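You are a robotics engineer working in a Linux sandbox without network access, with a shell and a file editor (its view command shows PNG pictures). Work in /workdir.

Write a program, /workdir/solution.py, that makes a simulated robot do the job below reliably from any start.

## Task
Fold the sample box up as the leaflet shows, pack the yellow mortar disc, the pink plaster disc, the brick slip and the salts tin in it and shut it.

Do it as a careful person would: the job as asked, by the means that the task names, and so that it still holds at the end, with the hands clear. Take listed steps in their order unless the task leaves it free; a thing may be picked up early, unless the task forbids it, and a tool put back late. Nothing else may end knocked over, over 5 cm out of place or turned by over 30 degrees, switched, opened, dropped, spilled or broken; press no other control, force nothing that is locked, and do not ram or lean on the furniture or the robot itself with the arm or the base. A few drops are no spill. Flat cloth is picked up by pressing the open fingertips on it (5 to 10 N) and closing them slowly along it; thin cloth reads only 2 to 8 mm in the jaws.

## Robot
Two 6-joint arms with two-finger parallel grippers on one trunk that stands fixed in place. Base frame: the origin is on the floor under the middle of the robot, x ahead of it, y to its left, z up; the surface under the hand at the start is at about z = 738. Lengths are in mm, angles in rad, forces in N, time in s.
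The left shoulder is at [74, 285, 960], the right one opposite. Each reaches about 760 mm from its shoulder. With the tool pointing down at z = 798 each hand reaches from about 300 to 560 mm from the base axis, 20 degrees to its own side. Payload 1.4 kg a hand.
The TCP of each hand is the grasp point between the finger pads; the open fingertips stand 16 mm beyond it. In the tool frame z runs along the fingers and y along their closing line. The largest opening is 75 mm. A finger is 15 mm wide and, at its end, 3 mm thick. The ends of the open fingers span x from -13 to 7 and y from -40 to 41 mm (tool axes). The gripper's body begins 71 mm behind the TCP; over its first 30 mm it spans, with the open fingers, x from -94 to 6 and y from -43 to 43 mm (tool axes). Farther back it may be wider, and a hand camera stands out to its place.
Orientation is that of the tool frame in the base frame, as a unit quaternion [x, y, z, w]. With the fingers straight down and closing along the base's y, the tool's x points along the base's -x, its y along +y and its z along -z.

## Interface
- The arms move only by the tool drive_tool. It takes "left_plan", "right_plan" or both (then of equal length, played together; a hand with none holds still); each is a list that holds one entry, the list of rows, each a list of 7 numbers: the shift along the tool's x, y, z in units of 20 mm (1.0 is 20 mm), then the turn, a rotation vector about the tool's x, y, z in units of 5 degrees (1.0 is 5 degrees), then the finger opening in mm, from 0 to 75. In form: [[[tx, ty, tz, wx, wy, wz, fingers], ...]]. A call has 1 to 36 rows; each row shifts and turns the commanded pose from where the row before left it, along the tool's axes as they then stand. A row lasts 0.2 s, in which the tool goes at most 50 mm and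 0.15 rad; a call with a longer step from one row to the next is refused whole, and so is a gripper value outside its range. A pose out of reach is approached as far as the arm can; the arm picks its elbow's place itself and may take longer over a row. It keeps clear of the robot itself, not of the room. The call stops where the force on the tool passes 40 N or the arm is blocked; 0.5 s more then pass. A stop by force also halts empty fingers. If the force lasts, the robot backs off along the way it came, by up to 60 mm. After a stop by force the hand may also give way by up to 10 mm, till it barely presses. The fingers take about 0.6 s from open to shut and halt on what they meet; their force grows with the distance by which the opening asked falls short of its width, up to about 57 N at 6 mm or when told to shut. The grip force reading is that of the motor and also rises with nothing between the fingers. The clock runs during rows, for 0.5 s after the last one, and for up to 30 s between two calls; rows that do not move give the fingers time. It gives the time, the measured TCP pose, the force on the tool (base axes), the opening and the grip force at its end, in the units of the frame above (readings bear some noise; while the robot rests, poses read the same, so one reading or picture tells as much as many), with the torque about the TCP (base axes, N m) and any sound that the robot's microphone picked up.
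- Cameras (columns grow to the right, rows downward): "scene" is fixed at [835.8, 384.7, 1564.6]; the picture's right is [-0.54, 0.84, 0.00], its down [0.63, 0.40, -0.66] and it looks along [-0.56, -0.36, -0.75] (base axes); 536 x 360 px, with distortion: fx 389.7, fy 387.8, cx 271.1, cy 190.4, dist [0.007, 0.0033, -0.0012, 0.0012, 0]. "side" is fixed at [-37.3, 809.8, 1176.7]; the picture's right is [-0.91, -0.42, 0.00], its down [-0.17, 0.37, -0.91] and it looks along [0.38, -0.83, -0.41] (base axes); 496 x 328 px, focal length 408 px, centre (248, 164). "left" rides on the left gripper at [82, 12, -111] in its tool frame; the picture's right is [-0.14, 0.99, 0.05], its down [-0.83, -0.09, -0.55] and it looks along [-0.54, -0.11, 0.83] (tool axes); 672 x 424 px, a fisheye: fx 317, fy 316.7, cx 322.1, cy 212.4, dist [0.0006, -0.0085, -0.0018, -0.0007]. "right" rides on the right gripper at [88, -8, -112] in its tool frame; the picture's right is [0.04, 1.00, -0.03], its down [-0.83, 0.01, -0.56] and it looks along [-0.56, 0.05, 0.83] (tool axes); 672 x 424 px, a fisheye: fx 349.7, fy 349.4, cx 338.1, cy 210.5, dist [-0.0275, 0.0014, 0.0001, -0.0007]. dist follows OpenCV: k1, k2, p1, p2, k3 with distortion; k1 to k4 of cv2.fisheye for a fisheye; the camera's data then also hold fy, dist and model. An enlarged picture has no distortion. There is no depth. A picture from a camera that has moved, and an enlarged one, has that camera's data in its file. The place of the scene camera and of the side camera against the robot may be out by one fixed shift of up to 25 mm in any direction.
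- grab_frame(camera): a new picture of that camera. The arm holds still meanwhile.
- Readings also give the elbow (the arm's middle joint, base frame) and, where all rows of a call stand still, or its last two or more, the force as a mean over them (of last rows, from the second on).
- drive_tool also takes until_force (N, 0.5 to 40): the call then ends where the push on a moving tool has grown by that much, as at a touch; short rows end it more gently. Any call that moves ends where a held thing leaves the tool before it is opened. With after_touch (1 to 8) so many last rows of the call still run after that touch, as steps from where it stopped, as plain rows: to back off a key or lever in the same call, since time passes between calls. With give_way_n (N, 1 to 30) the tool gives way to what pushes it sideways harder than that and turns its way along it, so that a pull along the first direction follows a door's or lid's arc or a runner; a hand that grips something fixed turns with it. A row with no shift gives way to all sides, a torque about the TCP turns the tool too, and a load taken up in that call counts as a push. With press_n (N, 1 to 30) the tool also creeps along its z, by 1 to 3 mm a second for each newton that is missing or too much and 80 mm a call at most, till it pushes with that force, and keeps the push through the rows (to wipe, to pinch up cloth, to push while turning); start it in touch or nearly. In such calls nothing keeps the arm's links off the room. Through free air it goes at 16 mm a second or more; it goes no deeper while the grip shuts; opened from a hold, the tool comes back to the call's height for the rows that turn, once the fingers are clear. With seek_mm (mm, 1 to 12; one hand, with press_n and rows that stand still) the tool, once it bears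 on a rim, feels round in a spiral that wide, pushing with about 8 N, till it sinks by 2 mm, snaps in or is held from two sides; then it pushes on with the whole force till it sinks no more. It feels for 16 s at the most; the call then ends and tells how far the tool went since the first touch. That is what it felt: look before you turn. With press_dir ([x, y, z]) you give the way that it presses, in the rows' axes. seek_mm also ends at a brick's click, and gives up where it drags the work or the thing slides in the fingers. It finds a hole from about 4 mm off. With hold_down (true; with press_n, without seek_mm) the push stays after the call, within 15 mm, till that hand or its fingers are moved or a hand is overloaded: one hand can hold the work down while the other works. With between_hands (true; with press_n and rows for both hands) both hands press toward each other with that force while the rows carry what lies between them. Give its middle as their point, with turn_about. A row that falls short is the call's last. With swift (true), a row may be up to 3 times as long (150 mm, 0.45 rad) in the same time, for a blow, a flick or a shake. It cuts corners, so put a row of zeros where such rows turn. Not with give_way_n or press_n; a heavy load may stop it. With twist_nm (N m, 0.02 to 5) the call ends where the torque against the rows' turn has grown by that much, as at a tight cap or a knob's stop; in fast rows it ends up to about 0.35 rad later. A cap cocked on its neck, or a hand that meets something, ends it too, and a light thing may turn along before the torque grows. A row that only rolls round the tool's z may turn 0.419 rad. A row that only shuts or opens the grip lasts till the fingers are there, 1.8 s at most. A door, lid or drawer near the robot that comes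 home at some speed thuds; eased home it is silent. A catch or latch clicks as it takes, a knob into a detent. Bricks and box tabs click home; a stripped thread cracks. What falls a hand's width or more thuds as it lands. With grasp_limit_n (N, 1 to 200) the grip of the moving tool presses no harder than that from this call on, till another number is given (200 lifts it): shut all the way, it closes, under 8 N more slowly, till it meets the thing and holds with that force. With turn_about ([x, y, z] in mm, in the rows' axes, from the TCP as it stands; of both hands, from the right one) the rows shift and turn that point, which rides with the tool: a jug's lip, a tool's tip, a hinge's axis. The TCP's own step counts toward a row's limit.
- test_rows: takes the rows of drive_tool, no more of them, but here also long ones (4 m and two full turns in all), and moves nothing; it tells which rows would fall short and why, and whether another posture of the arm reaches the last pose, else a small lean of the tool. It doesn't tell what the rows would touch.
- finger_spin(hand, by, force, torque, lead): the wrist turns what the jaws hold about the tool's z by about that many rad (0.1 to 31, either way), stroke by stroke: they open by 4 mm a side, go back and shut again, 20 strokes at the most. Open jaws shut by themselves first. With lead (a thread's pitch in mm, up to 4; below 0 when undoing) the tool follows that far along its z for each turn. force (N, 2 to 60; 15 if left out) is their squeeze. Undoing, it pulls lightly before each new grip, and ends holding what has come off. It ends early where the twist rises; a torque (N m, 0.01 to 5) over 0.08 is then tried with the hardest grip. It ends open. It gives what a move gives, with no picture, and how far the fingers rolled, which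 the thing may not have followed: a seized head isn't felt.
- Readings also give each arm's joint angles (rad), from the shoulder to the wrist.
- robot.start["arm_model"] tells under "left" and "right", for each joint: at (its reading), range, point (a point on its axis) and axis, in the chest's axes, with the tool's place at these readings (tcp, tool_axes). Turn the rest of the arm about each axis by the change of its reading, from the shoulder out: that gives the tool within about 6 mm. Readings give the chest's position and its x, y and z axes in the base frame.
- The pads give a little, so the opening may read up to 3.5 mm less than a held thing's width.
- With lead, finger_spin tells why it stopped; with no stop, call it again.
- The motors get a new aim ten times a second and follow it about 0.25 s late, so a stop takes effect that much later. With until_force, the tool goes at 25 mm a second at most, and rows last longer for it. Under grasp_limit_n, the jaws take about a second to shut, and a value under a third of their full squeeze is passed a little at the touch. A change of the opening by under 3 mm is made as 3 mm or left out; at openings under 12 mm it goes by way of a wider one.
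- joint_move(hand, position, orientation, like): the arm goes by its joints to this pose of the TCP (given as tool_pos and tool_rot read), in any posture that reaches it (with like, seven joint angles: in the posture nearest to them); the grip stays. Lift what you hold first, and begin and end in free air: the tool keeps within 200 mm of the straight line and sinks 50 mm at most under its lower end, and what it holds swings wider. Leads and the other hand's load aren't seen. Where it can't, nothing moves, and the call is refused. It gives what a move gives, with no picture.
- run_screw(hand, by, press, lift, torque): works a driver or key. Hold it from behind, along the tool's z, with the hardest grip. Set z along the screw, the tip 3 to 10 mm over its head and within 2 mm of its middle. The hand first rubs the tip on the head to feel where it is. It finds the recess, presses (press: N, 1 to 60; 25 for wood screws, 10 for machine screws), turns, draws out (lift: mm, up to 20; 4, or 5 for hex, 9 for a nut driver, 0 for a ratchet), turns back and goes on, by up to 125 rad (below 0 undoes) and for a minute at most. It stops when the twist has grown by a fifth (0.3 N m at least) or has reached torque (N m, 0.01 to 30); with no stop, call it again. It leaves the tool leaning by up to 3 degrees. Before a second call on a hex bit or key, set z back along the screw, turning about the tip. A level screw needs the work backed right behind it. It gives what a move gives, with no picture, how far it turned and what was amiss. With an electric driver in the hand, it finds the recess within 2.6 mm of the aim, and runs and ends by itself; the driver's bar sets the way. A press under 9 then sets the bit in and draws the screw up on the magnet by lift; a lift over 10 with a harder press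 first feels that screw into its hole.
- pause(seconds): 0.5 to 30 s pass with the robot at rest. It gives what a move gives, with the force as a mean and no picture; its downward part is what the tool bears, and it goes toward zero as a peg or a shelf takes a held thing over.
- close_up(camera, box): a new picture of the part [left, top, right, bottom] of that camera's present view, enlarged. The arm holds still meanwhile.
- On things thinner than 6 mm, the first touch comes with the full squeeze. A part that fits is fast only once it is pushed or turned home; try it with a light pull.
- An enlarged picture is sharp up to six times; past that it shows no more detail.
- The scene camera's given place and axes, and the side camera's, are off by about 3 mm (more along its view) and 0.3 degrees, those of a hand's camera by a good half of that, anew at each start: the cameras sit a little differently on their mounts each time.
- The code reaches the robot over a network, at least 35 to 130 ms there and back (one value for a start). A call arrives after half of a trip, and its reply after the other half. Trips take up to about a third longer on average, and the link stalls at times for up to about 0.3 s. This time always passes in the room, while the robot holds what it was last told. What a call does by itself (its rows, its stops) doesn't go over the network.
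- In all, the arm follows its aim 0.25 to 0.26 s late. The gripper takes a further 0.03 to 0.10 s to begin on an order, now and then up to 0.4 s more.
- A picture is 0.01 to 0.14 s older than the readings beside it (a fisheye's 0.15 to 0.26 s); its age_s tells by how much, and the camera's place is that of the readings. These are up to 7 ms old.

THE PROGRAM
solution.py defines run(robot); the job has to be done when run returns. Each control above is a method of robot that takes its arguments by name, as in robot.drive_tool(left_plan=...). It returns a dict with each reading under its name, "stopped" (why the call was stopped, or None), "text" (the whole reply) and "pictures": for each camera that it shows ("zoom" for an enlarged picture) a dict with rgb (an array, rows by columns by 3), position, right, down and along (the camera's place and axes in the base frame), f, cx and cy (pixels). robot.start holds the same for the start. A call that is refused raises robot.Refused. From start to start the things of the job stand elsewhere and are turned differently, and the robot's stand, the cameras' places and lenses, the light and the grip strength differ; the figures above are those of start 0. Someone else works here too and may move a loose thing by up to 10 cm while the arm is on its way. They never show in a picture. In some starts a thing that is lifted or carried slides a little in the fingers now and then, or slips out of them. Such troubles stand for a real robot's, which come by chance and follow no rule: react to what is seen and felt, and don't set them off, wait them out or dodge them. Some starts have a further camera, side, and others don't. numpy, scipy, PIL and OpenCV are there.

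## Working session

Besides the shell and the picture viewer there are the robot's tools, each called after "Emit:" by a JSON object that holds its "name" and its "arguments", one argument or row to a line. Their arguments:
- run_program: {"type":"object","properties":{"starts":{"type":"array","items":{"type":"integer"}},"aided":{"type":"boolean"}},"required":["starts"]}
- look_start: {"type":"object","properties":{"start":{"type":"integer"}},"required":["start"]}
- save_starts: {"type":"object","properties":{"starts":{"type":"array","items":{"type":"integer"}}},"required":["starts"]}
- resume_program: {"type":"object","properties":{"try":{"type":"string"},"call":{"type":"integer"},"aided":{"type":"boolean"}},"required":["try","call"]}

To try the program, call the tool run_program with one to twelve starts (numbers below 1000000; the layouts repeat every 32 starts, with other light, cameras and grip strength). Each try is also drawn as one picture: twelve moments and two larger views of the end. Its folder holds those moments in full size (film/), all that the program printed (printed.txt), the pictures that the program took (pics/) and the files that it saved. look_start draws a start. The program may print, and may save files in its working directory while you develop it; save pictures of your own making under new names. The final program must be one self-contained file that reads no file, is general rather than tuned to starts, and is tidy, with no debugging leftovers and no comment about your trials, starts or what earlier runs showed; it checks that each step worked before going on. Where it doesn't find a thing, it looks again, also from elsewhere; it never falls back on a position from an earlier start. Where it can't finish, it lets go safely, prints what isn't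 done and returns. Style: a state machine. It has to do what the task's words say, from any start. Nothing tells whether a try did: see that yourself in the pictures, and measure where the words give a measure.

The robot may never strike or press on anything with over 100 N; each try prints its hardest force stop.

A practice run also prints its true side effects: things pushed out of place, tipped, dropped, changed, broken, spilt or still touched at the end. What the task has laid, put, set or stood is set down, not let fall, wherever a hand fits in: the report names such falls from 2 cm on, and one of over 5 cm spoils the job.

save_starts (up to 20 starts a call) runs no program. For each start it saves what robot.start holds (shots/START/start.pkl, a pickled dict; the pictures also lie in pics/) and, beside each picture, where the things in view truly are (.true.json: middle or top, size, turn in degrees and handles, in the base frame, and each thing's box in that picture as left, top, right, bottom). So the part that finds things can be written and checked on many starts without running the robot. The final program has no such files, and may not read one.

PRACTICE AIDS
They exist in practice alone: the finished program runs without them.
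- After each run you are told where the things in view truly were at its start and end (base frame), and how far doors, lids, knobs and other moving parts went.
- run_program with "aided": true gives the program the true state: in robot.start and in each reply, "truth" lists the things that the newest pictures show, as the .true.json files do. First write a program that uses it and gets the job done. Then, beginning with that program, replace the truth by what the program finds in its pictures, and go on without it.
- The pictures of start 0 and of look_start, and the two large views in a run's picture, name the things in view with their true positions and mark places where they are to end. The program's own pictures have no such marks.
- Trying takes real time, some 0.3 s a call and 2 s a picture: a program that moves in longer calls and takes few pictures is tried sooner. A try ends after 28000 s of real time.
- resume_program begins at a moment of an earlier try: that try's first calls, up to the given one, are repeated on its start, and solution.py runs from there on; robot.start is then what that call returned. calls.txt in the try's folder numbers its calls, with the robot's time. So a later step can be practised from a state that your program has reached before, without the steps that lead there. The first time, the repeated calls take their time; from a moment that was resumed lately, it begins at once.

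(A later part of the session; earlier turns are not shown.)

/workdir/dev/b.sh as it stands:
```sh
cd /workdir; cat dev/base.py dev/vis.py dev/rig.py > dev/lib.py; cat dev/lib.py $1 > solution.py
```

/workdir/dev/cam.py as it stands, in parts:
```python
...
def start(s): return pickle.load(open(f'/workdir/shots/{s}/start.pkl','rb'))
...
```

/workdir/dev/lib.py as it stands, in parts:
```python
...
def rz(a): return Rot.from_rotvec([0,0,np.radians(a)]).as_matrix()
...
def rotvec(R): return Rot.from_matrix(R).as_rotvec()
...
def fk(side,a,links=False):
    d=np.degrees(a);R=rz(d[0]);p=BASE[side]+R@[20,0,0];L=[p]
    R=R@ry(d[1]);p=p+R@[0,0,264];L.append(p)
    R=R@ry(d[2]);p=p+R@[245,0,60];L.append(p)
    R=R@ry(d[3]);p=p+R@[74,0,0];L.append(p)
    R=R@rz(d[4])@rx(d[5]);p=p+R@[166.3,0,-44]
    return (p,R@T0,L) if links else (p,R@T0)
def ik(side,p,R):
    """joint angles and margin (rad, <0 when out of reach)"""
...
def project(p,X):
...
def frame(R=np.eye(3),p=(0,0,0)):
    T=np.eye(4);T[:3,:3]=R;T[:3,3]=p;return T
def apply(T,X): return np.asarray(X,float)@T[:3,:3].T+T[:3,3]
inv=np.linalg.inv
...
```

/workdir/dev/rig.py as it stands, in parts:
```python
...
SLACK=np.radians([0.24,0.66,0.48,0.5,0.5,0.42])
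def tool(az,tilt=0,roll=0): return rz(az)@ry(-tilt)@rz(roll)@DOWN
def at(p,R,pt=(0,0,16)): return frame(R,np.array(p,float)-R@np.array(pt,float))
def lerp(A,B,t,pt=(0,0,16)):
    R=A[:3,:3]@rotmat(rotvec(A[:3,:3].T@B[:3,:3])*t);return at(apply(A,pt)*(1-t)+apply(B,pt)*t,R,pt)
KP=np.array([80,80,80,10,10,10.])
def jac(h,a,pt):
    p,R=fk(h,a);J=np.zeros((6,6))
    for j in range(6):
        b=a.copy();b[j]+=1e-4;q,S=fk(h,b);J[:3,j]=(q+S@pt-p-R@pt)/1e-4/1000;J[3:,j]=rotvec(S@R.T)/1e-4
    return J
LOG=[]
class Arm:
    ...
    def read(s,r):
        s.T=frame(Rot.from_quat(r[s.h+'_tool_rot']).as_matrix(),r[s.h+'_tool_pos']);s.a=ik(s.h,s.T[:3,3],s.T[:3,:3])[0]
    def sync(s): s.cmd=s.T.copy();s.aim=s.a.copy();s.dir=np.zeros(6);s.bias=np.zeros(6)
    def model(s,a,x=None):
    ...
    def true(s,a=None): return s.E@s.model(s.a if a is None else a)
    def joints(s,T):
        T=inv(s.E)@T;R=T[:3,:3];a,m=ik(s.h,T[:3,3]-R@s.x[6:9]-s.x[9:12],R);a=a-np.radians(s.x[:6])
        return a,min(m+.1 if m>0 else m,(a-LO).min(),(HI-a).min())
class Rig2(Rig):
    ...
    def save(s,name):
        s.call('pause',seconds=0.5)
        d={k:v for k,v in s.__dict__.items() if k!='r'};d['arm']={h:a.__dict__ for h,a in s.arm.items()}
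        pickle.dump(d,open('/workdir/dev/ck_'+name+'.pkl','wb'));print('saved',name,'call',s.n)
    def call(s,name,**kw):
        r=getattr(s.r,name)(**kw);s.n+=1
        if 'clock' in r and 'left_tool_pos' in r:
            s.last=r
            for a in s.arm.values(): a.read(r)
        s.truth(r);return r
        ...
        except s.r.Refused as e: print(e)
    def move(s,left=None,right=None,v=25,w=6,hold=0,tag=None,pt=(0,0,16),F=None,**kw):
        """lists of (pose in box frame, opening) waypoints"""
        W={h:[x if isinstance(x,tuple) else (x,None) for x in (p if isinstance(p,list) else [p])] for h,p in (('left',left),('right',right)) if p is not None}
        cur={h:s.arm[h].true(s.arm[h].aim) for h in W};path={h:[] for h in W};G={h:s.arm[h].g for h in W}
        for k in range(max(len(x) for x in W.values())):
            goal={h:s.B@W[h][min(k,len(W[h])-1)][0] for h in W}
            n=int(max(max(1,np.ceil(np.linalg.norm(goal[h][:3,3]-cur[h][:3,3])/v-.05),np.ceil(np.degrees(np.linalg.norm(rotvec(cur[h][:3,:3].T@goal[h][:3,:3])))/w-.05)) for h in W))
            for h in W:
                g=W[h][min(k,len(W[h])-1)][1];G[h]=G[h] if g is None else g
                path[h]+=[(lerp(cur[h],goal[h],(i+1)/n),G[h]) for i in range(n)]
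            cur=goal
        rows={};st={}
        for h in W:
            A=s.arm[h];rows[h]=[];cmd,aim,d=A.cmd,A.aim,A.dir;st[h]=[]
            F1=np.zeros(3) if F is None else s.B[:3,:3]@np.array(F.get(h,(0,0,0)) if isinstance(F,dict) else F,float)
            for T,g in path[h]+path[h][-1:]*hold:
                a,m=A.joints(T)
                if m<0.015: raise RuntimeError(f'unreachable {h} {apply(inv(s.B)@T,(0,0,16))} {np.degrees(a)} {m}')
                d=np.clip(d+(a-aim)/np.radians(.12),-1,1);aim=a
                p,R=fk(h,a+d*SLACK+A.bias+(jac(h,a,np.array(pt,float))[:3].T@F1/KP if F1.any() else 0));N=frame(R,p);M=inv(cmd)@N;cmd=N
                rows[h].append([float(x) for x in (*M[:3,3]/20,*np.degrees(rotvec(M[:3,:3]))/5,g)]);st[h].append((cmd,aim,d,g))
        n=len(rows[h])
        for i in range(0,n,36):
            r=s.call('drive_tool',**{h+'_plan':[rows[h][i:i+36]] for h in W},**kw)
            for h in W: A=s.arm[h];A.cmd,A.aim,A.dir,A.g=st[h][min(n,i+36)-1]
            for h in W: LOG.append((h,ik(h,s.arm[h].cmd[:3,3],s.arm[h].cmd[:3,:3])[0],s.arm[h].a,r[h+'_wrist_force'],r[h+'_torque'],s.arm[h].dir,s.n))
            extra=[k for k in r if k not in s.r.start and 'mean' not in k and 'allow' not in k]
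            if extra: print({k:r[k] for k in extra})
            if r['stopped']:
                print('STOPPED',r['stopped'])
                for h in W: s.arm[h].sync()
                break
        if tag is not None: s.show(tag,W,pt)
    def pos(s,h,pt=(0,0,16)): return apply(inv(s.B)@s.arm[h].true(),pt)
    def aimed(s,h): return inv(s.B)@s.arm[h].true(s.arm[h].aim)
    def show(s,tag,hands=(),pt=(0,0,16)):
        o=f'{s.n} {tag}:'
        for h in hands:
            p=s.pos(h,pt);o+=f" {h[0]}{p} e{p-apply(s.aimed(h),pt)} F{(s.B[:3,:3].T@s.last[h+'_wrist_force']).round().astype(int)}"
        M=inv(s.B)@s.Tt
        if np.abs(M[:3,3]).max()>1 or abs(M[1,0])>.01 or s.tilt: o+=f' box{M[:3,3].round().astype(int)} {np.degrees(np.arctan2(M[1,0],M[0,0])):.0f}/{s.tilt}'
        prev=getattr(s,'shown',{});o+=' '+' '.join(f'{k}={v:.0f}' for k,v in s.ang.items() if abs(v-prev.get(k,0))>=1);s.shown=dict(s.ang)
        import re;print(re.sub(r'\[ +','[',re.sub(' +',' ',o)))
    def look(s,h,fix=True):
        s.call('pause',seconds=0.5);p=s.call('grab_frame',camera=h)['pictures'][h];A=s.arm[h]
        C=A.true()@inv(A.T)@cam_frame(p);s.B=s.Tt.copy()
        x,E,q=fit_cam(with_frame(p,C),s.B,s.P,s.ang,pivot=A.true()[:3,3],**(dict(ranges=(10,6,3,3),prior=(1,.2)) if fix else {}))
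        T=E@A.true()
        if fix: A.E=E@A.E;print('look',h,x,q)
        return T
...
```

Emit:
{"name": "resume_program", "arguments": {
  "try": "007_start0",
  "call": 26,
  "aided": true
}}

```text
start 0: the program crashed; ended at 50 s after 14 calls; force stops 0; side effects: post box is still touched; post box inner is still touched; picture: runs/008_start0/film.png
truly, at the start (base frame, mm): sample box middle [411.0, 42.0, 740.0], turned 15.0 degrees; yellow mortar disc middle [455.0, -254.0, 747.0], turned 60.0 degrees; sample box inside top [411.0, 44.0, 741.0], turned 15.0 degrees; pink plaster disc middle [247.0, -174.0, 747.0], turned -177.0 degrees; brick slip middle [371.0, -262.0, 747.0], turned 89.0 degrees; salts tin middle [307.0, -386.0, 748.0], turned 97.0 degrees; sample box left side middle [290.0, 10.0, 740.0], turned to 0.0 degrees (shut 90.0, open 0.0); sample box left back ear middle [261.0, 122.0, 740.0], turned to 0.0 degrees (shut 90.0, open 0.0); sample box left front ear middle [319.0, -101.0, 740.0], turned to -0.0 degrees (shut 90.0, open 0.0); sample box back wall middle [381.0, 156.0, 740.0], turned to -0.0 degrees (shut 90.0, open 0.0); sample box front wall middle [441.0, -71.0, 740.0], turned to -0.0 degrees (shut 90.0, open 0.0); sample box left lid wing middle [241.0, 239.0, 740.0], turned to 0.0 degrees (shut 90.0, open 0.0); sample box wall top middle [449.0, -102.0, 740.0], turned to -0.0 degrees (shut 90.0, open 0.0); sample box inner wall middle [457.0, -132.0, 740.0], turned to -0.0 degrees (shut 90.0, open 0.0); sample box lid middle [353.0, 264.0, 740.0], turned to 0.0 degrees (shut 90.0, open 0.0); sample box right side middle [533.0, 74.0, 740.0], turned to 0.0 degrees (shut 90.0, open 0.0)
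truly, at the end (base frame, mm): sample box middle [411.0, 42.0, 740.0], turned 15.0 degrees; yellow mortar disc middle [455.0, -254.0, 747.0], turned 60.0 degrees; sample box inside top [411.0, 44.0, 741.0], turned 15.0 degrees; pink plaster disc middle [247.0, -174.0, 747.0], turned -177.0 degrees; brick slip middle [371.0, -262.0, 747.0], turned 89.0 degrees; salts tin middle [307.0, -386.0, 748.0], turned 97.0 degrees; sample box inner wall middle [457.0, -130.0, 753.0], turned to 4.8 degrees (shut 90.0, open 0.0); sample box wall top middle [449.0, -101.0, 745.0], turned to 5.2 degrees (shut 90.0, open 0.0); sample box back wall middle [381.0, 156.0, 740.0], turned to 0.0 degrees (shut 90.0, open 0.0); sample box front wall middle [441.0, -71.0, 742.0], turned to 5.1 degrees (shut 90.0, open 0.0); sample box left side middle [290.0, 11.0, 740.0], turned to 0.0 degrees (shut 90.0, open 0.0); sample box right side middle [533.0, 74.0, 740.0], turned to 0.0 degrees (shut 90.0, open 0.0); sample box left back ear middle [261.0, 122.0, 740.0], turned to 0.0 degrees (shut 90.0, open 0.0); sample box right back ear middle [503.0, 186.0, 740.0], turned to 0.0 degrees (shut 90.0, open 0.0); sample box right front ear middle [562.0, -37.0, 740.0], turned to -0.0 degrees (shut 90.0, open 0.0); sample box left front ear middle [319.0, -101.0, 740.0], turned to -0.0 degrees (shut 90.0, open 0.0)
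truly, parts that move: sample box left side turns from 90 (shut) to 0 (open) degrees: 0 at the start, 0 to 0 on the way, 0 at the end; sample box left back ear turns from 90 (shut) to 0 (open) degrees: 0 at the start, 0 to 0 on the way, 0 at the end; sample box left front ear turns from 90 (shut) to 0 (open) degrees: -0 at the start, -0 to -0 on the way, -0 at the end; sample box back wall turns from 90 (shut) to 0 (open) degrees: -0 at the start, -0 to -0 on the way, 0 at the end; sample box front wall turns from 90 (shut) to 0 (open) degrees: -0 at the start, -0 to 5.1 on the way, 5.1 at the end; sample box left lid wing turns from 90 (shut) to 0 (open) degrees: 0 at the start, 0 to 0 on the way, 0 at the end; sample box wall top turns from 90 (shut) to 0 (open) degrees: -0 at the start, -0 to 5.2 on the way, 5.2 at the end; sample box inner wall turns from 90 (shut) to 0 (open) degrees: -0 at the start, -0 to 4.8 on the way, 4.8 at the end
29 press: l[-0.7 41. 0.5] e[-0.7 1. -0.5] F[2 0 6] 
30 press: l[-0.9 41.2 0.1] e[-0.9 1.2 -0.9] F[1 1 8] 
31 press: l[-0.9 41.6 -0.6] e[-0.9 1.6 -1.6] F[1 1 11] 
34 20 (0, 4, 0): r[-1.3 -205.6 0.1] e[-1.3 -0.5 2.1] F[1 -5 1] 
35 20 (0, 8, 0): r[-1.9 -204. -0.4] e[-1.9 1.2 1.6] F[-1 -9 2] 
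36 20 (0, 8, 2): r[-1.8 -203.8 0. ] e[-1.8 1.4 2. ] F[-1 -8 -1] 
37 20 (0, 8, 4): r[-1.5 -203.8 1.7] e[-1.5 1.4 3.7] F[10 -9 -3] 
38 up: r[-1.4 -203.3 9.3] e[-1.4 -0.2 5.3] F[1 -9 -2] front=3 top=2 inner=2
39 up: r[-1.5 -201.7 20.5] e[-1.5 1.4 6.5] F[0 -9 -2] front=5 top=5 inner=5
Traceback (most recent call last):
  File "solution.py", line 302, in run
    try: main(robot)
         ~~~~^^^^^^^
  File "solution.py", line 320, in main
    g.move(right=at([0,-e-20,20],RR,f),tag='off',pt=f)
    ~~~~~~^^^^^^^^^^^^^^^^^^^^^^^^^^^^^^^^^^^^^^^^^^^^
  File "solution.py", line 260, in move
    r=s.call('drive_tool',**{h+'_plan':[rows[h][i:i+36]] for h in W},**kw)
  File "solution.py", line 217, in call
    r=getattr(s.r,name)(**kw);s.n+=1
Refused: row 1 steps farther than a row can; nothing moved
```

```bash
cd /workdir && python3 - <<'E'
s=open('dev/rig.py').read()
i=s.index("    def move(s");j=s.index("    def pos(s")
s=s[:i]+'''    def move(s,left=None,right=None,v=25,w=6,hold=0,tag=None,pt=(0,0,16),F=None,**kw):
        """lists of (pose in box frame, opening, force) waypoints"""
        W={h:[(x+(None,))[:3] if isinstance(x,tuple) else (x,None,None) for x in (p if isinstance(p,list) else [p])] for h,p in (('left',left),('right',right)) if p is not None}
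        cur={h:s.arm[h].true(s.arm[h].aim) for h in W};path={h:[] for h in W};G={h:s.arm[h].g for h in W};Fc={h:getattr(s.arm[h],'F',np.zeros(3)) for h in W}
        for k in range(max(len(x) for x in W.values())):
            wp={h:W[h][min(k,len(W[h])-1)] for h in W}
            goal={h:s.B@wp[h][0] for h in W}
            Fg={h:s.B[:3,:3]@np.array(wp[h][2] if wp[h][2] is not None else (0,0,0) if F is None else F.get(h,(0,0,0)) if isinstance(F,dict) else F,float) for h in W}
            n=int(max(max(1,np.ceil(np.linalg.norm(goal[h][:3,3]-cur[h][:3,3])/v-.05),np.ceil(np.linalg.norm(goal[h][:3,3]-cur[h][:3,3])/38+np.linalg.norm(Fg[h]-Fc[h])/4),np.ceil(np.degrees(np.linalg.norm(rotvec(cur[h][:3,:3].T@goal[h][:3,:3])))/w+np.linalg.norm(Fg[h]-Fc[h])/4-.05)) for h in W))
            for h in W:
                G[h]=G[h] if wp[h][1] is None else wp[h][1]
                path[h]+=[(lerp(cur[h],goal[h],(i+1)/n,pt),G[h],Fc[h]+(Fg[h]-Fc[h])*(i+1)/n) for i in range(n)]
            cur=goal;Fc=Fg
        rows={};st={}
        for h in W:
            A=s.arm[h];rows[h]=[];cmd,aim,d=A.cmd,A.aim,A.dir;st[h]=[]
            for T,g,F1 in path[h]+path[h][-1:]*hold:
                a,m=A.joints(T)
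                if m<0.015: raise RuntimeError(f'unreachable {h} {apply(inv(s.B)@T,(0,0,16))} {np.degrees(a)} {m}')
                d=np.clip(d+(a-aim)/np.radians(.12),-1,1);aim=a
                p,R=fk(h,a+d*SLACK+A.bias+(jac(h,a,np.array(pt,float))[:3].T@F1/KP if F1.any() else 0));N=frame(R,p);M=inv(cmd)@N;cmd=N
                rows[h].append([float(x) for x in (*M[:3,3]/20,*np.degrees(rotvec(M[:3,:3]))/5,g)]);st[h].append((cmd,aim,d,g,F1))
        n=len(rows[h])
        for i in range(0,n,36):
            r=s.call('drive_tool',**{h+'_plan':[rows[h][i:i+36]] for h in W},**kw)
            for h in W: A=s.arm[h];A.cmd,A.aim,A.dir,A.g,A.F=st[h][min(n,i+36)-1]
            for h in W: LOG.append((h,ik(h,s.arm[h].cmd[:3,3],s.arm[h].cmd[:3,:3])[0],s.arm[h].a,r[h+'_wrist_force'],r[h+'_torque'],s.arm[h].dir,s.n))
            extra=[k for k in r if k not in s.r.start and 'mean' not in k and 'allow' not in k]
            if extra: print({k:r[k] for k in extra})
            if r['stopped']:
                print('STOPPED',r['stopped'])
                for h in W: s.arm[h].sync()
                break
        if tag is not None: s.show(tag,W,pt)
'''+s[j:]
s=s.replace("s.dir=np.zeros(6);s.bias","s.dir=np.zeros(6);s.F=np.zeros(3);s.bias")
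open('dev/rig.py','w').write(s)
E
cat > dev/e.py <<'E'
def main(robot):
    g=Rig2(robot,'cal0')
    a=g.W/2;b=g.D/2;H=g.H;e=b+2*H+4.6
    RL=tool(-60,30);f=(0,-39,16)
    g.move((at([30,60,30],RL),0),at([-a-H-20,0,30],tool(0,15,-90),f))
    g.move(at([30,60,1],RL),v=8)
    g.move(at([30,60,1],RL),tag='press',F=(0,0,-8),hold=1)
    RR=tool(0,15,90);f=(0,0,16)
    g.move(right=[(at([-a-H-10,-30,20],RR,f),0),at([-a-H-8,-30,5],RR,f)])
    g.move(right=[at([-a-H-6,-30,-3],RR,f),at([-a-H-3,-30,-3],RR,f)],v=3,tag='edge')
    g.move(right=at([-a-H-3,-30,-2],RR,f),F=(8,0,0),tag='push')
    for th in (0,5,10,15,20,30,40,50,60):
        c,s=np.cos(np.radians(th)),np.sin(np.radians(th))
        g.move(right=at([-a-H*c-3,-30,H*s],RR,f),F=(6*c+3*s,0,-6*s+3*c),tag=f'{th}',v=3)
    g.move(right=at([-a-H-30,-30,H],RR,f),tag='off')
    for t in (1,5,20):
        g.call('pause',seconds=t);g.show('wait')
E
sed -i 's/at(\[-a-H-20,0,30\],tool(0,15,-90),f)/at([-a-H-20,-60,30],tool(0,15,90))/' dev/e.py
sh dev/b.sh dev/e.py
```

```text
(no output)
```

Emit:
{"name": "resume_program", "arguments": {
  "try": "007_start0",
  "call": 26,
  "aided": true
}}

```text
start 0: the program ran to its end; ended at 85 s after 19 calls; force stops 0; side effects: post box is still touched; picture: runs/009_start0/film.png
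truly, at the start (base frame, mm): sample box middle [411.0, 42.0, 740.0], turned 15.0 degrees; yellow mortar disc middle [455.0, -254.0, 747.0], turned 60.0 degrees; sample box inside top [411.0, 44.0, 741.0], turned 15.0 degrees; pink plaster disc middle [247.0, -174.0, 747.0], turned -177.0 degrees; brick slip middle [371.0, -262.0, 747.0], turned 89.0 degrees; salts tin middle [307.0, -386.0, 748.0], turned 97.0 degrees; sample box left side middle [290.0, 10.0, 740.0], turned to 0.0 degrees (shut 90.0, open 0.0); sample box left back ear middle [261.0, 122.0, 740.0], turned to 0.0 degrees (shut 90.0, open 0.0); sample box left front ear middle [319.0, -101.0, 740.0], turned to -0.0 degrees (shut 90.0, open 0.0); sample box back wall middle [381.0, 156.0, 740.0], turned to -0.0 degrees (shut 90.0, open 0.0); sample box front wall middle [441.0, -71.0, 740.0], turned to -0.0 degrees (shut 90.0, open 0.0); sample box left lid wing middle [241.0, 239.0, 740.0], turned to 0.0 degrees (shut 90.0, open 0.0); sample box wall top middle [449.0, -102.0, 740.0], turned to -0.0 degrees (shut 90.0, open 0.0); sample box inner wall middle [457.0, -132.0, 740.0], turned to -0.0 degrees (shut 90.0, open 0.0); sample box lid middle [353.0, 264.0, 740.0], turned to 0.0 degrees (shut 90.0, open 0.0); sample box right side middle [533.0, 74.0, 740.0], turned to 0.0 degrees (shut 90.0, open 0.0)
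truly, at the end (base frame, mm): sample box middle [412.0, 42.0, 740.0], turned 15.0 degrees; yellow mortar disc middle [455.0, -254.0, 747.0], turned 60.0 degrees; sample box inside top [411.0, 44.0, 741.0], turned 15.0 degrees; pink plaster disc middle [247.0, -174.0, 747.0], turned -177.0 degrees; brick slip middle [371.0, -262.0, 747.0], turned 89.0 degrees; salts tin middle [307.0, -386.0, 748.0], turned 97.0 degrees; sample box back wall middle [381.0, 156.0, 740.0], turned to 0.0 degrees (shut 90.0, open 0.0); sample box left side middle [290.0, 10.0, 740.0], turned to 0.0 degrees (shut 90.0, open 0.0); sample box right back ear middle [503.0, 186.0, 740.0], turned to 0.0 degrees (shut 90.0, open 0.0); sample box left front ear middle [320.0, -101.0, 740.0], turned to 0.0 degrees (shut 90.0, open 0.0); sample box right side middle [533.0, 75.0, 740.0], turned to 0.0 degrees (shut 90.0, open 0.0); sample box left back ear middle [261.0, 122.0, 740.0], turned to 0.0 degrees (shut 90.0, open 0.0); sample box lid middle [353.0, 264.0, 740.0], turned to -0.0 degrees (shut 90.0, open 0.0); sample box right lid wing middle [463.0, 297.0, 740.0], turned to 0.0 degrees (shut 90.0, open 0.0); sample box front wall middle [442.0, -71.0, 740.0], turned to -0.0 degrees (shut 90.0, open 0.0); sample box right front ear middle [562.0, -37.0, 740.0], turned to -0.0 degrees (shut 90.0, open 0.0)
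truly, parts that move: sample box left side turns from 90 (shut) to 0 (open) degrees: 0 at the start, 0 to 0 on the way, 0 at the end; sample box left back ear turns from 90 (shut) to 0 (open) degrees: 0 at the start, 0 to 0 on the way, 0 at the end; sample box left front ear turns from 90 (shut) to 0 (open) degrees: -0 at the start, -0 to -0 on the way, 0 at the end; sample box back wall turns from 90 (shut) to 0 (open) degrees: -0 at the start, -0 to -0 on the way, 0 at the end; sample box front wall turns from 90 (shut) to 0 (open) degrees: -0 at the start, -0 to -0 on the way, -0 at the end; sample box left lid wing turns from 90 (shut) to 0 (open) degrees: 0 at the start, 0 to 0 on the way, 0 at the end; sample box wall top turns from 90 (shut) to 0 (open) degrees: -0 at the start, -0 to -0 on the way, -0 at the end; sample box inner wall turns from 90 (shut) to 0 (open) degrees: -0 at the start, -0 to -0 on the way, -0 at the end
{'right hand out of reach, approached as far as the arm can': "row 14 (row 14: the arm would meet the robot's body; short by 7.0 mm and 0.052 rad)"}
29 press: l[28.8 63.1 -1. ] e[-1.2 3.1 -2. ] F[1 1 11] 
31 edge: r[-153.3 -36.9 2.5] e[2.5 -6.9 5.5] F[-7 -3 4] 
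32 push: r[-102.3 -19.4 22.9] e[53.5 10.6 24.9] F[2 3 -2] 
33 0: r[-102.9 -20. 28. ] e[52.9 10. 28. ] F[1 1 -3] 
34 5: r[-103.6 -21. 30.7] e[52. 9. 25.8] F[0 0 -3] 
35 10: r[-103.5 -21.8 34.9] e[51.4 8.2 25.2] F[3 5 -3] 
36 15: r[-102.3 -22.3 39.1] e[51.6 7.7 24.7] F[0 0 -2] 
37 20: r[-102. -22.8 43. ] e[50.4 7.2 24. ] F[0 1 -3] 
38 30: r[-100.4 -24.6 48.8] e[47.9 5.4 21. ] F[0 0 -3] 
39 40: r[-97.9 -26.6 53.4] e[44.8 3.4 17.5] F[-1 -1 -3] 
40 50: r[-95. -28. 57.3] e[40.9 2. 14.6] F[-3 -1 -2] 
41 60: r[-90.7 -28.4 61.4] e[37.2 1.6 13.1] F[-3 -3 0] 
42 off: r[-170.9 -34.5 61.1] e[11.9 -4.5 5.3] F[3 3 -2] 
43 wait: 
44 wait: 
45 wait:
```

```bash
cd /workdir && python3 - <<'E'
s=open('dev/rig.py').read()
s=s.replace("""            if extra: print({k:r[k] for k in extra})
""","""            if extra: print({k:r[k] for k in extra})
            if any('reach' in k for k in extra): raise RuntimeError('reach')
""")
open('dev/rig.py','w').write(s)
E
cat > dev/e.py <<'E'
def main(robot):
    g=Rig2(robot,'cal0')
    a=g.W/2;b=g.D/2;H=g.H;e=b+2*H+4.6
    RL=tool(-60,10)
    g.move((at([0,60,30],RL),75))
    g.move(at([0,60,1],RL),v=8)
    g.move(at([0,60,1],RL),tag='press',F=(0,0,-3),hold=1)
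    g.move(frame(rz(30),[10,0,0])@at([0,60,1],RL),tag='turn',F=(0,0,-3),hold=1,w=3)
    g.move(frame(rz(30),[10,0,0])@at([0,60,60],RL),tag='up')
    g.look('left')
    RL=tool(-90,30)
    g.move([(at([0,40,30],RL),0),at([0,40,8],RL),at([0,40,1],RL)])
    g.move(at([0,40,1],RL),tag='press',F=(0,0,-8),hold=1)
    RR=tool(0,15,90);f=(0,0,16)
    g.move(right=[(at([-a-H-10,-30,60],RR,f),0)])
    g.look('right')
    g.move(right=[at([-a-H-8,-30,5],RR,f)])
    g.save('s1')
    g.move(right=[at([-a-H-6,-30,-3],RR,f),at([-a-H-3,-30,-3],RR,f)],v=3,tag='edge',F=(0,0,-2))
    g.move(right=at([-a-H-3,-30,-2],RR,f),F=(8,0,-1),tag='push')
    for th in (0,5,10,15,20,30,40,50,60):
        c,s=np.cos(np.radians(th)),np.sin(np.radians(th))
        g.move(right=at([-a-H*c-3,-30,H*s],RR,f),F=(6*c+3*s,0,-6*s+3*c),tag=f'{th}',v=3)
    g.move(right=at([-a-H-30,-30,H],RR,f),tag='off')
    for t in (1,5,20):
        g.call('pause',seconds=t);g.show('wait')
E
sh dev/b.sh dev/e.py
```

```text
(no output)
```

Emit:
{"name": "resume_program", "arguments": {
  "try": "007_start0",
  "call": 26,
  "aided": true
}}

```text
start 0: the program ran to its end; ended at 53 s after 10 calls; force stops 0; side effects: post box is still touched; picture: runs/010_start0/film.png
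truly, at the start (base frame, mm): sample box middle [411.0, 42.0, 740.0], turned 15.0 degrees; yellow mortar disc middle [455.0, -254.0, 747.0], turned 60.0 degrees; sample box inside top [411.0, 44.0, 741.0], turned 15.0 degrees; pink plaster disc middle [247.0, -174.0, 747.0], turned -177.0 degrees; brick slip middle [371.0, -262.0, 747.0], turned 89.0 degrees; salts tin middle [307.0, -386.0, 748.0], turned 97.0 degrees; sample box left side middle [290.0, 10.0, 740.0], turned to 0.0 degrees (shut 90.0, open 0.0); sample box left back ear middle [261.0, 122.0, 740.0], turned to 0.0 degrees (shut 90.0, open 0.0); sample box left front ear middle [319.0, -101.0, 740.0], turned to -0.0 degrees (shut 90.0, open 0.0); sample box back wall middle [381.0, 156.0, 740.0], turned to -0.0 degrees (shut 90.0, open 0.0); sample box front wall middle [441.0, -71.0, 740.0], turned to -0.0 degrees (shut 90.0, open 0.0); sample box left lid wing middle [241.0, 239.0, 740.0], turned to 0.0 degrees (shut 90.0, open 0.0); sample box wall top middle [449.0, -102.0, 740.0], turned to -0.0 degrees (shut 90.0, open 0.0); sample box inner wall middle [457.0, -132.0, 740.0], turned to -0.0 degrees (shut 90.0, open 0.0); sample box lid middle [353.0, 264.0, 740.0], turned to 0.0 degrees (shut 90.0, open 0.0); sample box right side middle [533.0, 74.0, 740.0], turned to 0.0 degrees (shut 90.0, open 0.0)
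truly, at the end (base frame, mm): sample box middle [411.0, 35.0, 740.0], turned 15.0 degrees; yellow mortar disc middle [455.0, -254.0, 747.0], turned 60.0 degrees; sample box inside top [410.0, 36.0, 741.0], turned 15.0 degrees; pink plaster disc middle [247.0, -174.0, 747.0], turned -177.0 degrees; brick slip middle [371.0, -262.0, 747.0], turned 89.0 degrees; salts tin middle [307.0, -386.0, 748.0], turned 97.0 degrees; sample box back wall middle [380.0, 148.0, 740.0], turned to 0.0 degrees (shut 90.0, open 0.0); sample box left side middle [289.0, 2.0, 740.0], turned to 0.0 degrees (shut 90.0, open 0.0); sample box left front ear middle [319.0, -109.0, 740.0], turned to 0.0 degrees (shut 90.0, open 0.0); sample box right side middle [532.0, 67.0, 740.0], turned to 0.0 degrees (shut 90.0, open 0.0); sample box left back ear middle [260.0, 113.0, 740.0], turned to 0.0 degrees (shut 90.0, open 0.0); sample box right back ear middle [502.0, 178.0, 740.0], turned to 0.0 degrees (shut 90.0, open 0.0); sample box front wall middle [441.0, -79.0, 740.0], turned to 0.0 degrees (shut 90.0, open 0.0); sample box lid middle [351.0, 256.0, 740.0], turned to -0.0 degrees (shut 90.0, open 0.0); sample box wall top middle [449.0, -109.0, 740.0], turned to -0.0 degrees (shut 90.0, open 0.0); sample box right front ear middle [561.0, -45.0, 740.0], turned to 0.0 degrees (shut 90.0, open 0.0)
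truly, parts that move: sample box left side turns from 90 (shut) to 0 (open) degrees: 0 at the start, 0 to 0 on the way, 0 at the end; sample box left back ear turns from 90 (shut) to 0 (open) degrees: 0 at the start, 0 to 0 on the way, 0 at the end; sample box left front ear turns from 90 (shut) to 0 (open) degrees: -0 at the start, -0 to -0 on the way, 0 at the end; sample box back wall turns from 90 (shut) to 0 (open) degrees: -0 at the start, -0 to -0 on the way, 0 at the end; sample box front wall turns from 90 (shut) to 0 (open) degrees: -0 at the start, -0 to -0 on the way, 0 at the end; sample box left lid wing turns from 90 (shut) to 0 (open) degrees: 0 at the start, 0 to 0 on the way, 0 at the end; sample box wall top turns from 90 (shut) to 0 (open) degrees: -0 at the start, -0 to -0 on the way, -0 at the end; sample box inner wall turns from 90 (shut) to 0 (open) degrees: -0 at the start, -0 to -0 on the way, -0 at the end
29 press: l[-2.3 61.5 -1.1] e[-2.3 1.5 -2.1] F[0 1 5] 
30 turn: l[-20. 63.1 1. ] e[0. 11.2 0. ] F[4 -2 3] box[-2 -7 0] 0/0 
31 up: l[-17.6 53.5 58.9] e[2.4 1.6 -1.1] F[3 -2 -3] box[-2 -7 0] 0/0 
look left [ 2.   2.3 -0.2  0.1  0.   0.1] (169, 176, 0.25)
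35 press: l[-1.1 42.5 -1. ] e[-1.1 2.5 -2. ] F[1 -2 9] 
{'right hand out of reach, approached as far as the arm can': "row 14 (row 14: the arm would meet the robot's body; short by 3.0 mm and 0.017 rad)"}
ERR reach
```

```bash
cd /workdir && python3 - <<'E'
import sys; sys.path.insert(0,'/workdir/dev')
from lib import *
from cam import start
ims=[]
for s,c in ((0,'scene'),(0,'side'),(14,'scene'),(2,'side')):
    p=start(s)['pictures'][c];im=cv2.resize((255*(p['rgb']/255.)**.6).astype(np.uint8),None,fx=1.8,fy=1.8)[:640,:960]
    x0,x1,y,z0,z1=-130,130,420,850,893
    V=np.array([[x,yy,z] for x in (x0,x1) for yy in (-y,y) for z in (z0,z1)])
    for i in range(8):
        for j in range(i):
            if (V[i]!=V[j]).sum()==1: cv2.polylines(im,[(project(p,np.linspace(V[i],V[j],9))*1.8).astype(np.int32)],False,(0,255,0),1)
    o=np.zeros((640,960,3),np.uint8);o[:im.shape[0],:im.shape[1]]=im;ims.append(o)
cv2.imwrite('dev/m.png',np.vstack([np.hstack(ims[:2]),np.hstack(ims[2:])])[...,::-1])
E
```

```text
(no output)
```

View /workdir/dev/m.png

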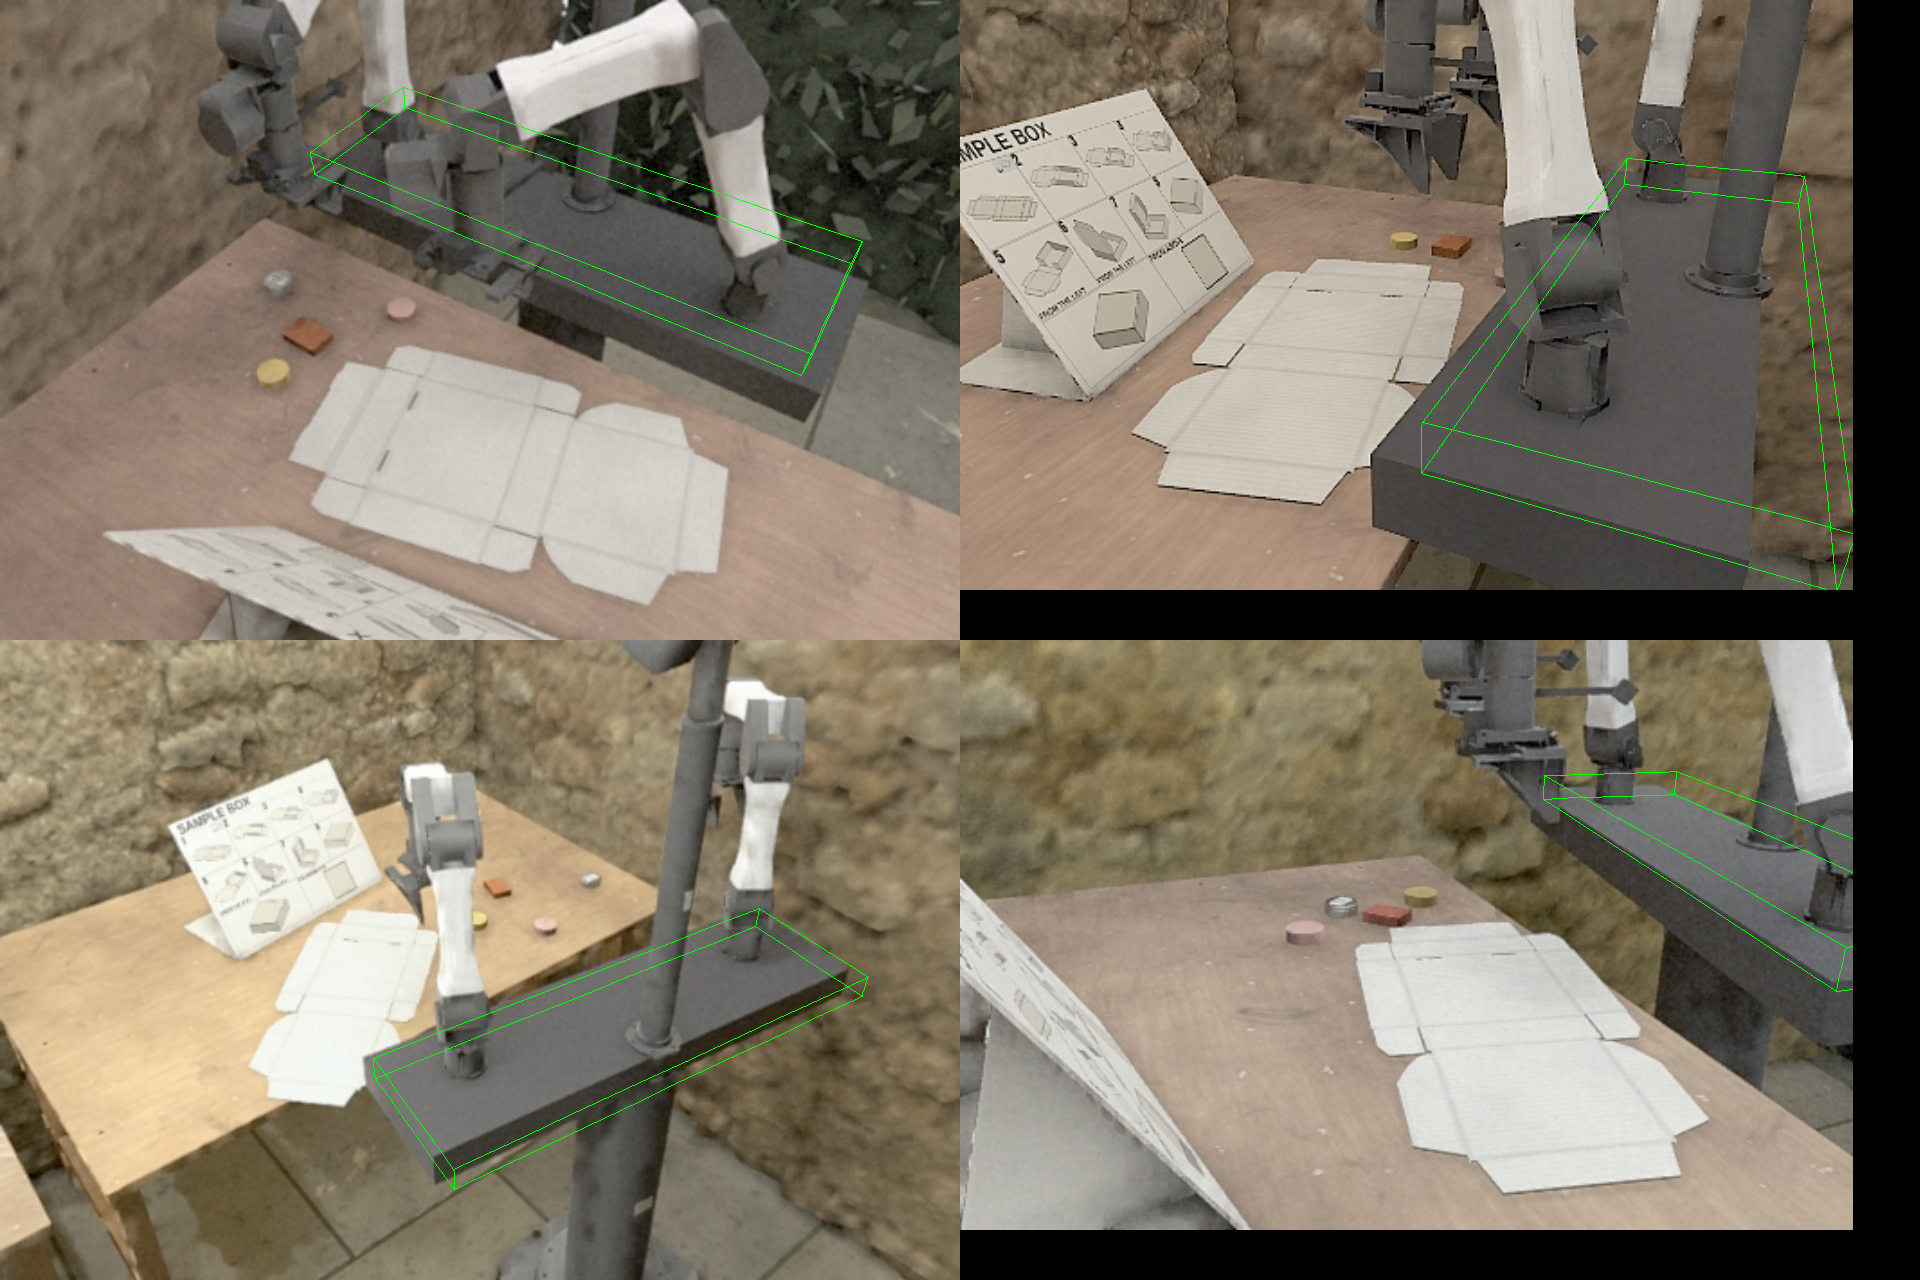

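```bash
cd /workdir && sed -i 's/F=(0,0,-3)/F=(0,0,-9)/' dev/e.py && sh dev/b.sh dev/e.py
```

```text
(no output)
```

Emit:
{"name": "resume_program", "arguments": {
  "try": "007_start0",
  "call": 26,
  "aided": true
}}

```text
start 0: the program ran to its end; ended at 53 s after 10 calls; force stops 0; side effects: post box is still touched; picture: runs/011_start0/film.png
truly, at the start (base frame, mm): sample box middle [411.0, 42.0, 740.0], turned 15.0 degrees; yellow mortar disc middle [455.0, -254.0, 747.0], turned 60.0 degrees; sample box inside top [411.0, 44.0, 741.0], turned 15.0 degrees; pink plaster disc middle [247.0, -174.0, 747.0], turned -177.0 degrees; brick slip middle [371.0, -262.0, 747.0], turned 89.0 degrees; salts tin middle [307.0, -386.0, 748.0], turned 97.0 degrees; sample box left side middle [290.0, 10.0, 740.0], turned to 0.0 degrees (shut 90.0, open 0.0); sample box left back ear middle [261.0, 122.0, 740.0], turned to 0.0 degrees (shut 90.0, open 0.0); sample box left front ear middle [319.0, -101.0, 740.0], turned to -0.0 degrees (shut 90.0, open 0.0); sample box back wall middle [381.0, 156.0, 740.0], turned to -0.0 degrees (shut 90.0, open 0.0); sample box front wall middle [441.0, -71.0, 740.0], turned to -0.0 degrees (shut 90.0, open 0.0); sample box left lid wing middle [241.0, 239.0, 740.0], turned to 0.0 degrees (shut 90.0, open 0.0); sample box wall top middle [449.0, -102.0, 740.0], turned to -0.0 degrees (shut 90.0, open 0.0); sample box inner wall middle [457.0, -132.0, 740.0], turned to -0.0 degrees (shut 90.0, open 0.0); sample box lid middle [353.0, 264.0, 740.0], turned to 0.0 degrees (shut 90.0, open 0.0); sample box right side middle [533.0, 74.0, 740.0], turned to 0.0 degrees (shut 90.0, open 0.0)
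truly, at the end (base frame, mm): sample box middle [411.0, 41.0, 740.0], turned 15.0 degrees; yellow mortar disc middle [455.0, -254.0, 747.0], turned 60.0 degrees; sample box inside top [410.0, 42.0, 741.0], turned 15.0 degrees; pink plaster disc middle [247.0, -174.0, 747.0], turned -177.0 degrees; brick slip middle [371.0, -262.0, 747.0], turned 89.0 degrees; salts tin middle [307.0, -386.0, 748.0], turned 97.0 degrees; sample box back wall middle [381.0, 154.0, 740.0], turned to 0.0 degrees (shut 90.0, open 0.0); sample box left side middle [289.0, 9.0, 740.0], turned to 0.0 degrees (shut 90.0, open 0.0); sample box left front ear middle [319.0, -103.0, 740.0], turned to 0.0 degrees (shut 90.0, open 0.0); sample box right side middle [532.0, 73.0, 740.0], turned to 0.0 degrees (shut 90.0, open 0.0); sample box left back ear middle [260.0, 120.0, 740.0], turned to 0.0 degrees (shut 90.0, open 0.0); sample box right back ear middle [502.0, 184.0, 740.0], turned to 0.0 degrees (shut 90.0, open 0.0); sample box front wall middle [441.0, -73.0, 740.0], turned to 0.0 degrees (shut 90.0, open 0.0); sample box lid middle [352.0, 263.0, 740.0], turned to -0.0 degrees (shut 90.0, open 0.0); sample box wall top middle [449.0, -103.0, 740.0], turned to 0.0 degrees (shut 90.0, open 0.0); sample box right front ear middle [561.0, -39.0, 740.0], turned to 0.0 degrees (shut 90.0, open 0.0)
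truly, parts that move: sample box left side turns from 90 (shut) to 0 (open) degrees: 0 at the start, 0 to 0 on the way, 0 at the end; sample box left back ear turns from 90 (shut) to 0 (open) degrees: 0 at the start, 0 to 0 on the way, 0 at the end; sample box left front ear turns from 90 (shut) to 0 (open) degrees: -0 at the start, -0 to -0 on the way, 0 at the end; sample box back wall turns from 90 (shut) to 0 (open) degrees: -0 at the start, -0 to -0 on the way, 0 at the end; sample box front wall turns from 90 (shut) to 0 (open) degrees: -0 at the start, -0 to -0 on the way, 0 at the end; sample box left lid wing turns from 90 (shut) to 0 (open) degrees: 0 at the start, 0 to 0 on the way, 0 at the end; sample box wall top turns from 90 (shut) to 0 (open) degrees: -0 at the start, -0 to -0 on the way, 0 at the end; sample box inner wall turns from 90 (shut) to 0 (open) degrees: -0 at the start, -0 to -0 on the way, 0 at the end
29 press: l[-2.8 61.8 -1.9] e[-2.8 1.8 -2.9] F[2 -1 10] 
30 turn: l[-17.5 74. 1.1] e[2.5 22. 0.1] F[3 3 11] 
31 up: l[-18.2 55.4 57.4] e[1.8 3.4 -2.6] F[1 1 -3] 
look left [ 1.6  1.7 -0.2  0.1  0.   0.3] (174, 178, 0.27)
35 press: l[-1.6 42.2 -1.1] e[-1.6 2.2 -2.1] F[1 -2 9] 
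{'right hand out of reach, approached as far as the arm can': "row 14 (row 14: the arm would meet the robot's body; short by 3.0 mm and 0.017 rad)"}
ERR reach
```

```bash
cd /workdir && python3 - <<'E'
s=open('dev/e.py').read()
i=s.index("    RL=tool(-60,10)");j=s.index("    g.look('left')")
s=s[:i]+'''    RL=tool(-60,30)
    g.move((at([0,60,30],RL),0))
    g.move(at([0,60,1],RL),v=8)
    g.move(at([0,60,1],RL),tag='press',F=(0,0,-4),hold=1)
    for k in (1,2,3): g.move(at([10*k,60-10*k,1],RL),tag='drag',F=(0,0,-4),v=5)
    g.move(at([30,30,60],RL),tag='up')
'''+s[j:]
s=s.replace("tool(0,15,90)","tool(0,12,90)")
open('dev/e.py','w').write(s)
E
sh dev/b.sh dev/e.py
```

```text
(no output)
```

Emit:
{"name": "resume_program", "arguments": {
  "try": "007_start0",
  "call": 26,
  "aided": true
}}

```text
start 0: the program ran to its end; ended at 99 s after 31 calls; force stops 0; side effects: post box is still touched; picture: runs/012_start0/film.png
truly, at the start (base frame, mm): sample box middle [411.0, 42.0, 740.0], turned 15.0 degrees; yellow mortar disc middle [455.0, -254.0, 747.0], turned 60.0 degrees; sample box inside top [411.0, 44.0, 741.0], turned 15.0 degrees; pink plaster disc middle [247.0, -174.0, 747.0], turned -177.0 degrees; brick slip middle [371.0, -262.0, 747.0], turned 89.0 degrees; salts tin middle [307.0, -386.0, 748.0], turned 97.0 degrees; sample box left side middle [290.0, 10.0, 740.0], turned to 0.0 degrees (shut 90.0, open 0.0); sample box left back ear middle [261.0, 122.0, 740.0], turned to 0.0 degrees (shut 90.0, open 0.0); sample box left front ear middle [319.0, -101.0, 740.0], turned to -0.0 degrees (shut 90.0, open 0.0); sample box back wall middle [381.0, 156.0, 740.0], turned to -0.0 degrees (shut 90.0, open 0.0);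 sample box front wall middle [441.0, -71.0, 740.0], turned to -0.0 degrees (shut 90.0, open 0.0); sample box left lid wing middle [241.0, 239.0, 740.0], turned to 0.0 degrees (shut 90.0, open 0.0); sample box wall top middle [449.0, -102.0, 740.0], turned to -0.0 degrees (shut 90.0, open 0.0); sample box inner wall middle [457.0, -132.0, 740.0], turned to -0.0 degrees (shut 90.0, open 0.0); sample box lid middle [353.0, 264.0, 740.0], turned to 0.0 degrees (shut 90.0, open 0.0); sample box right side middle [533.0, 74.0, 740.0], turned to 0.0 degrees (shut 90.0, open 0.0)
truly, at the end (base frame, mm): sample box middle [430.0, 36.0, 740.0], turned 16.0 degrees; yellow mortar disc middle [455.0, -254.0, 747.0], turned 60.0 degrees; sample box inside top [430.0, 37.0, 741.0], turned 16.0 degrees; pink plaster disc middle [247.0, -174.0, 747.0], turned -177.0 degrees; brick slip middle [371.0, -262.0, 747.0], turned 89.0 degrees; salts tin middle [307.0, -386.0, 748.0], turned 97.0 degrees; sample box back wall middle [397.0, 149.0, 740.0], turned to 0.0 degrees (shut 90.0, open 0.0); sample box left side middle [310.0, 0.0, 740.0], turned to 0.0 degrees (shut 90.0, open 0.0); sample box left front ear middle [343.0, -110.0, 740.0], turned to 0.0 degrees (shut 90.0, open 0.0); sample box right side middle [551.0, 71.0, 740.0], turned to 0.0 degrees (shut 90.0, open 0.0); sample box left back ear middle [278.0, 111.0, 740.0], turned to 0.0 degrees (shut 90.0, open 0.0); sample box right back ear middle [518.0, 182.0, 740.0], turned to 0.0 degrees (shut 90.0, open 0.0); sample box front wall middle [464.0, -77.0, 740.0], turned to -0.0 degrees (shut 90.0, open 0.0); sample box lid middle [366.0, 256.0, 740.0], turned to -0.0 degrees (shut 90.0, open 0.0); sample box wall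 top middle [472.0, -107.0, 740.0], turned to 0.0 degrees (shut 90.0, open 0.0); sample box right front ear middle [583.0, -40.0, 740.0], turned to 0.0 degrees (shut 90.0, open 0.0)
truly, parts that move: sample box left side turns from 90 (shut) to 0 (open) degrees: 0 at the start, 0 to 0 on the way, 0 at the end; sample box left back ear turns from 90 (shut) to 0 (open) degrees: 0 at the start, 0 to 0 on the way, 0 at the end; sample box left front ear turns from 90 (shut) to 0 (open) degrees: -0 at the start, -0 to -0 on the way, 0 at the end; sample box back wall turns from 90 (shut) to 0 (open) degrees: -0 at the start, -0 to -0 on the way, 0 at the end; sample box front wall turns from 90 (shut) to 0 (open) degrees: -0 at the start, -0 to -0 on the way, -0 at the end; sample box left lid wing turns from 90 (shut) to 0 (open) degrees: 0 at the start, 0 to 0 on the way, 0 at the end; sample box wall top turns from 90 (shut) to 0 (open) degrees: -0 at the start, -0 to -0 on the way, 0 at the end; sample box inner wall turns from 90 (shut) to 0 (open) degrees: -0 at the start, -0 to -0 on the way, 0 at the end
29 press: l[-1.1 63.1 -0. ] e[-1.1 3.1 -1. ] F[0 0 7] 
30 drag: l[-1.5 62. -0.7] e[-11.5 12. -1.7] F[-5 6 11] 
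31 drag: l[2.7 57.4 -0.9] e[-17.3 17.4 -1.9] F[-6 6 13] box[4 -3 0] 0/0 
32 drag: l[11.5 48. -0.7] e[-18.5 18. -1.7] F[-5 5 11] box[11 -11 0] 0/0 
33 up: l[29.2 32. 60.1] e[-0.8 2. 0.1] F[0 0 -4] box[12 -12 0] 0/0 
look left [ 1.   2.1 -0.1  0.1  0.1  0.1] (172, 172, 0.21)
37 press: l[-0.5 41.7 -1.2] e[-0.5 1.7 -2.2] F[-2 0 10] 
look right [ 1.5 -0.   1.3 -0.5 -0.  -0.3] (106, 112, 0.13)
saved s1 call 42
43 edge: r[-162.7 -32. 1.2] e[-6.9 -2. 4.2] F[-5 -2 7] 
44 push: r[-111.4 -16.1 16.2] e[44.4 13.9 18.2] F[-2 -1 -1] box[4 1 0] 1/0 
45 0: r[-110.5 -14.5 22.4] e[45.2 15.5 22.4] F[1 1 -4] box[4 1 0] 1/0 
46 5: r[-110. -13.9 24.8] e[45.6 16.1 20. ] F[0 0 -4] box[4 1 0] 1/0 
47 10: r[-110. -14. 28.4] e[44.9 16. 18.7] F[0 -1 -2] box[4 1 0] 1/0 
48 15: r[-108.7 -13.9 34.2] e[45.1 16.1 19.8] F[1 0 -3] box[4 1 0] 1/0 
49 20: r[-109. -14.7 36. ] e[43.4 15.3 16.9] F[0 1 -3] box[4 1 0] 1/0 
50 30: r[-105.7 -16. 43.8] e[42.6 14. 15.9] F[-1 0 -3] box[4 1 0] 1/0 
51 40: r[-102.5 -17.8 48.7] e[40.2 12.2 12.8] F[-1 1 -2] box[4 1 0] 1/0 
52 50: r[-99.9 -19.8 53. ] e[35.9 10.2 10.3] F[0 0 -2] box[4 1 0] 1/0 
53 60: r[-96.2 -21.5 55.4] e[31.7 8.5 7.1] F[-4 -3 0] box[4 1 0] 1/0 
54 off: r[-176.7 -30.1 57.6] e[6.1 -0.1 1.9] F[5 5 -3] box[4 1 0] 1/0 
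55 wait: box[4 1 0] 1/0 
56 wait: box[4 1 0] 1/0 
57 wait: box[4 1 0] 1/0
```

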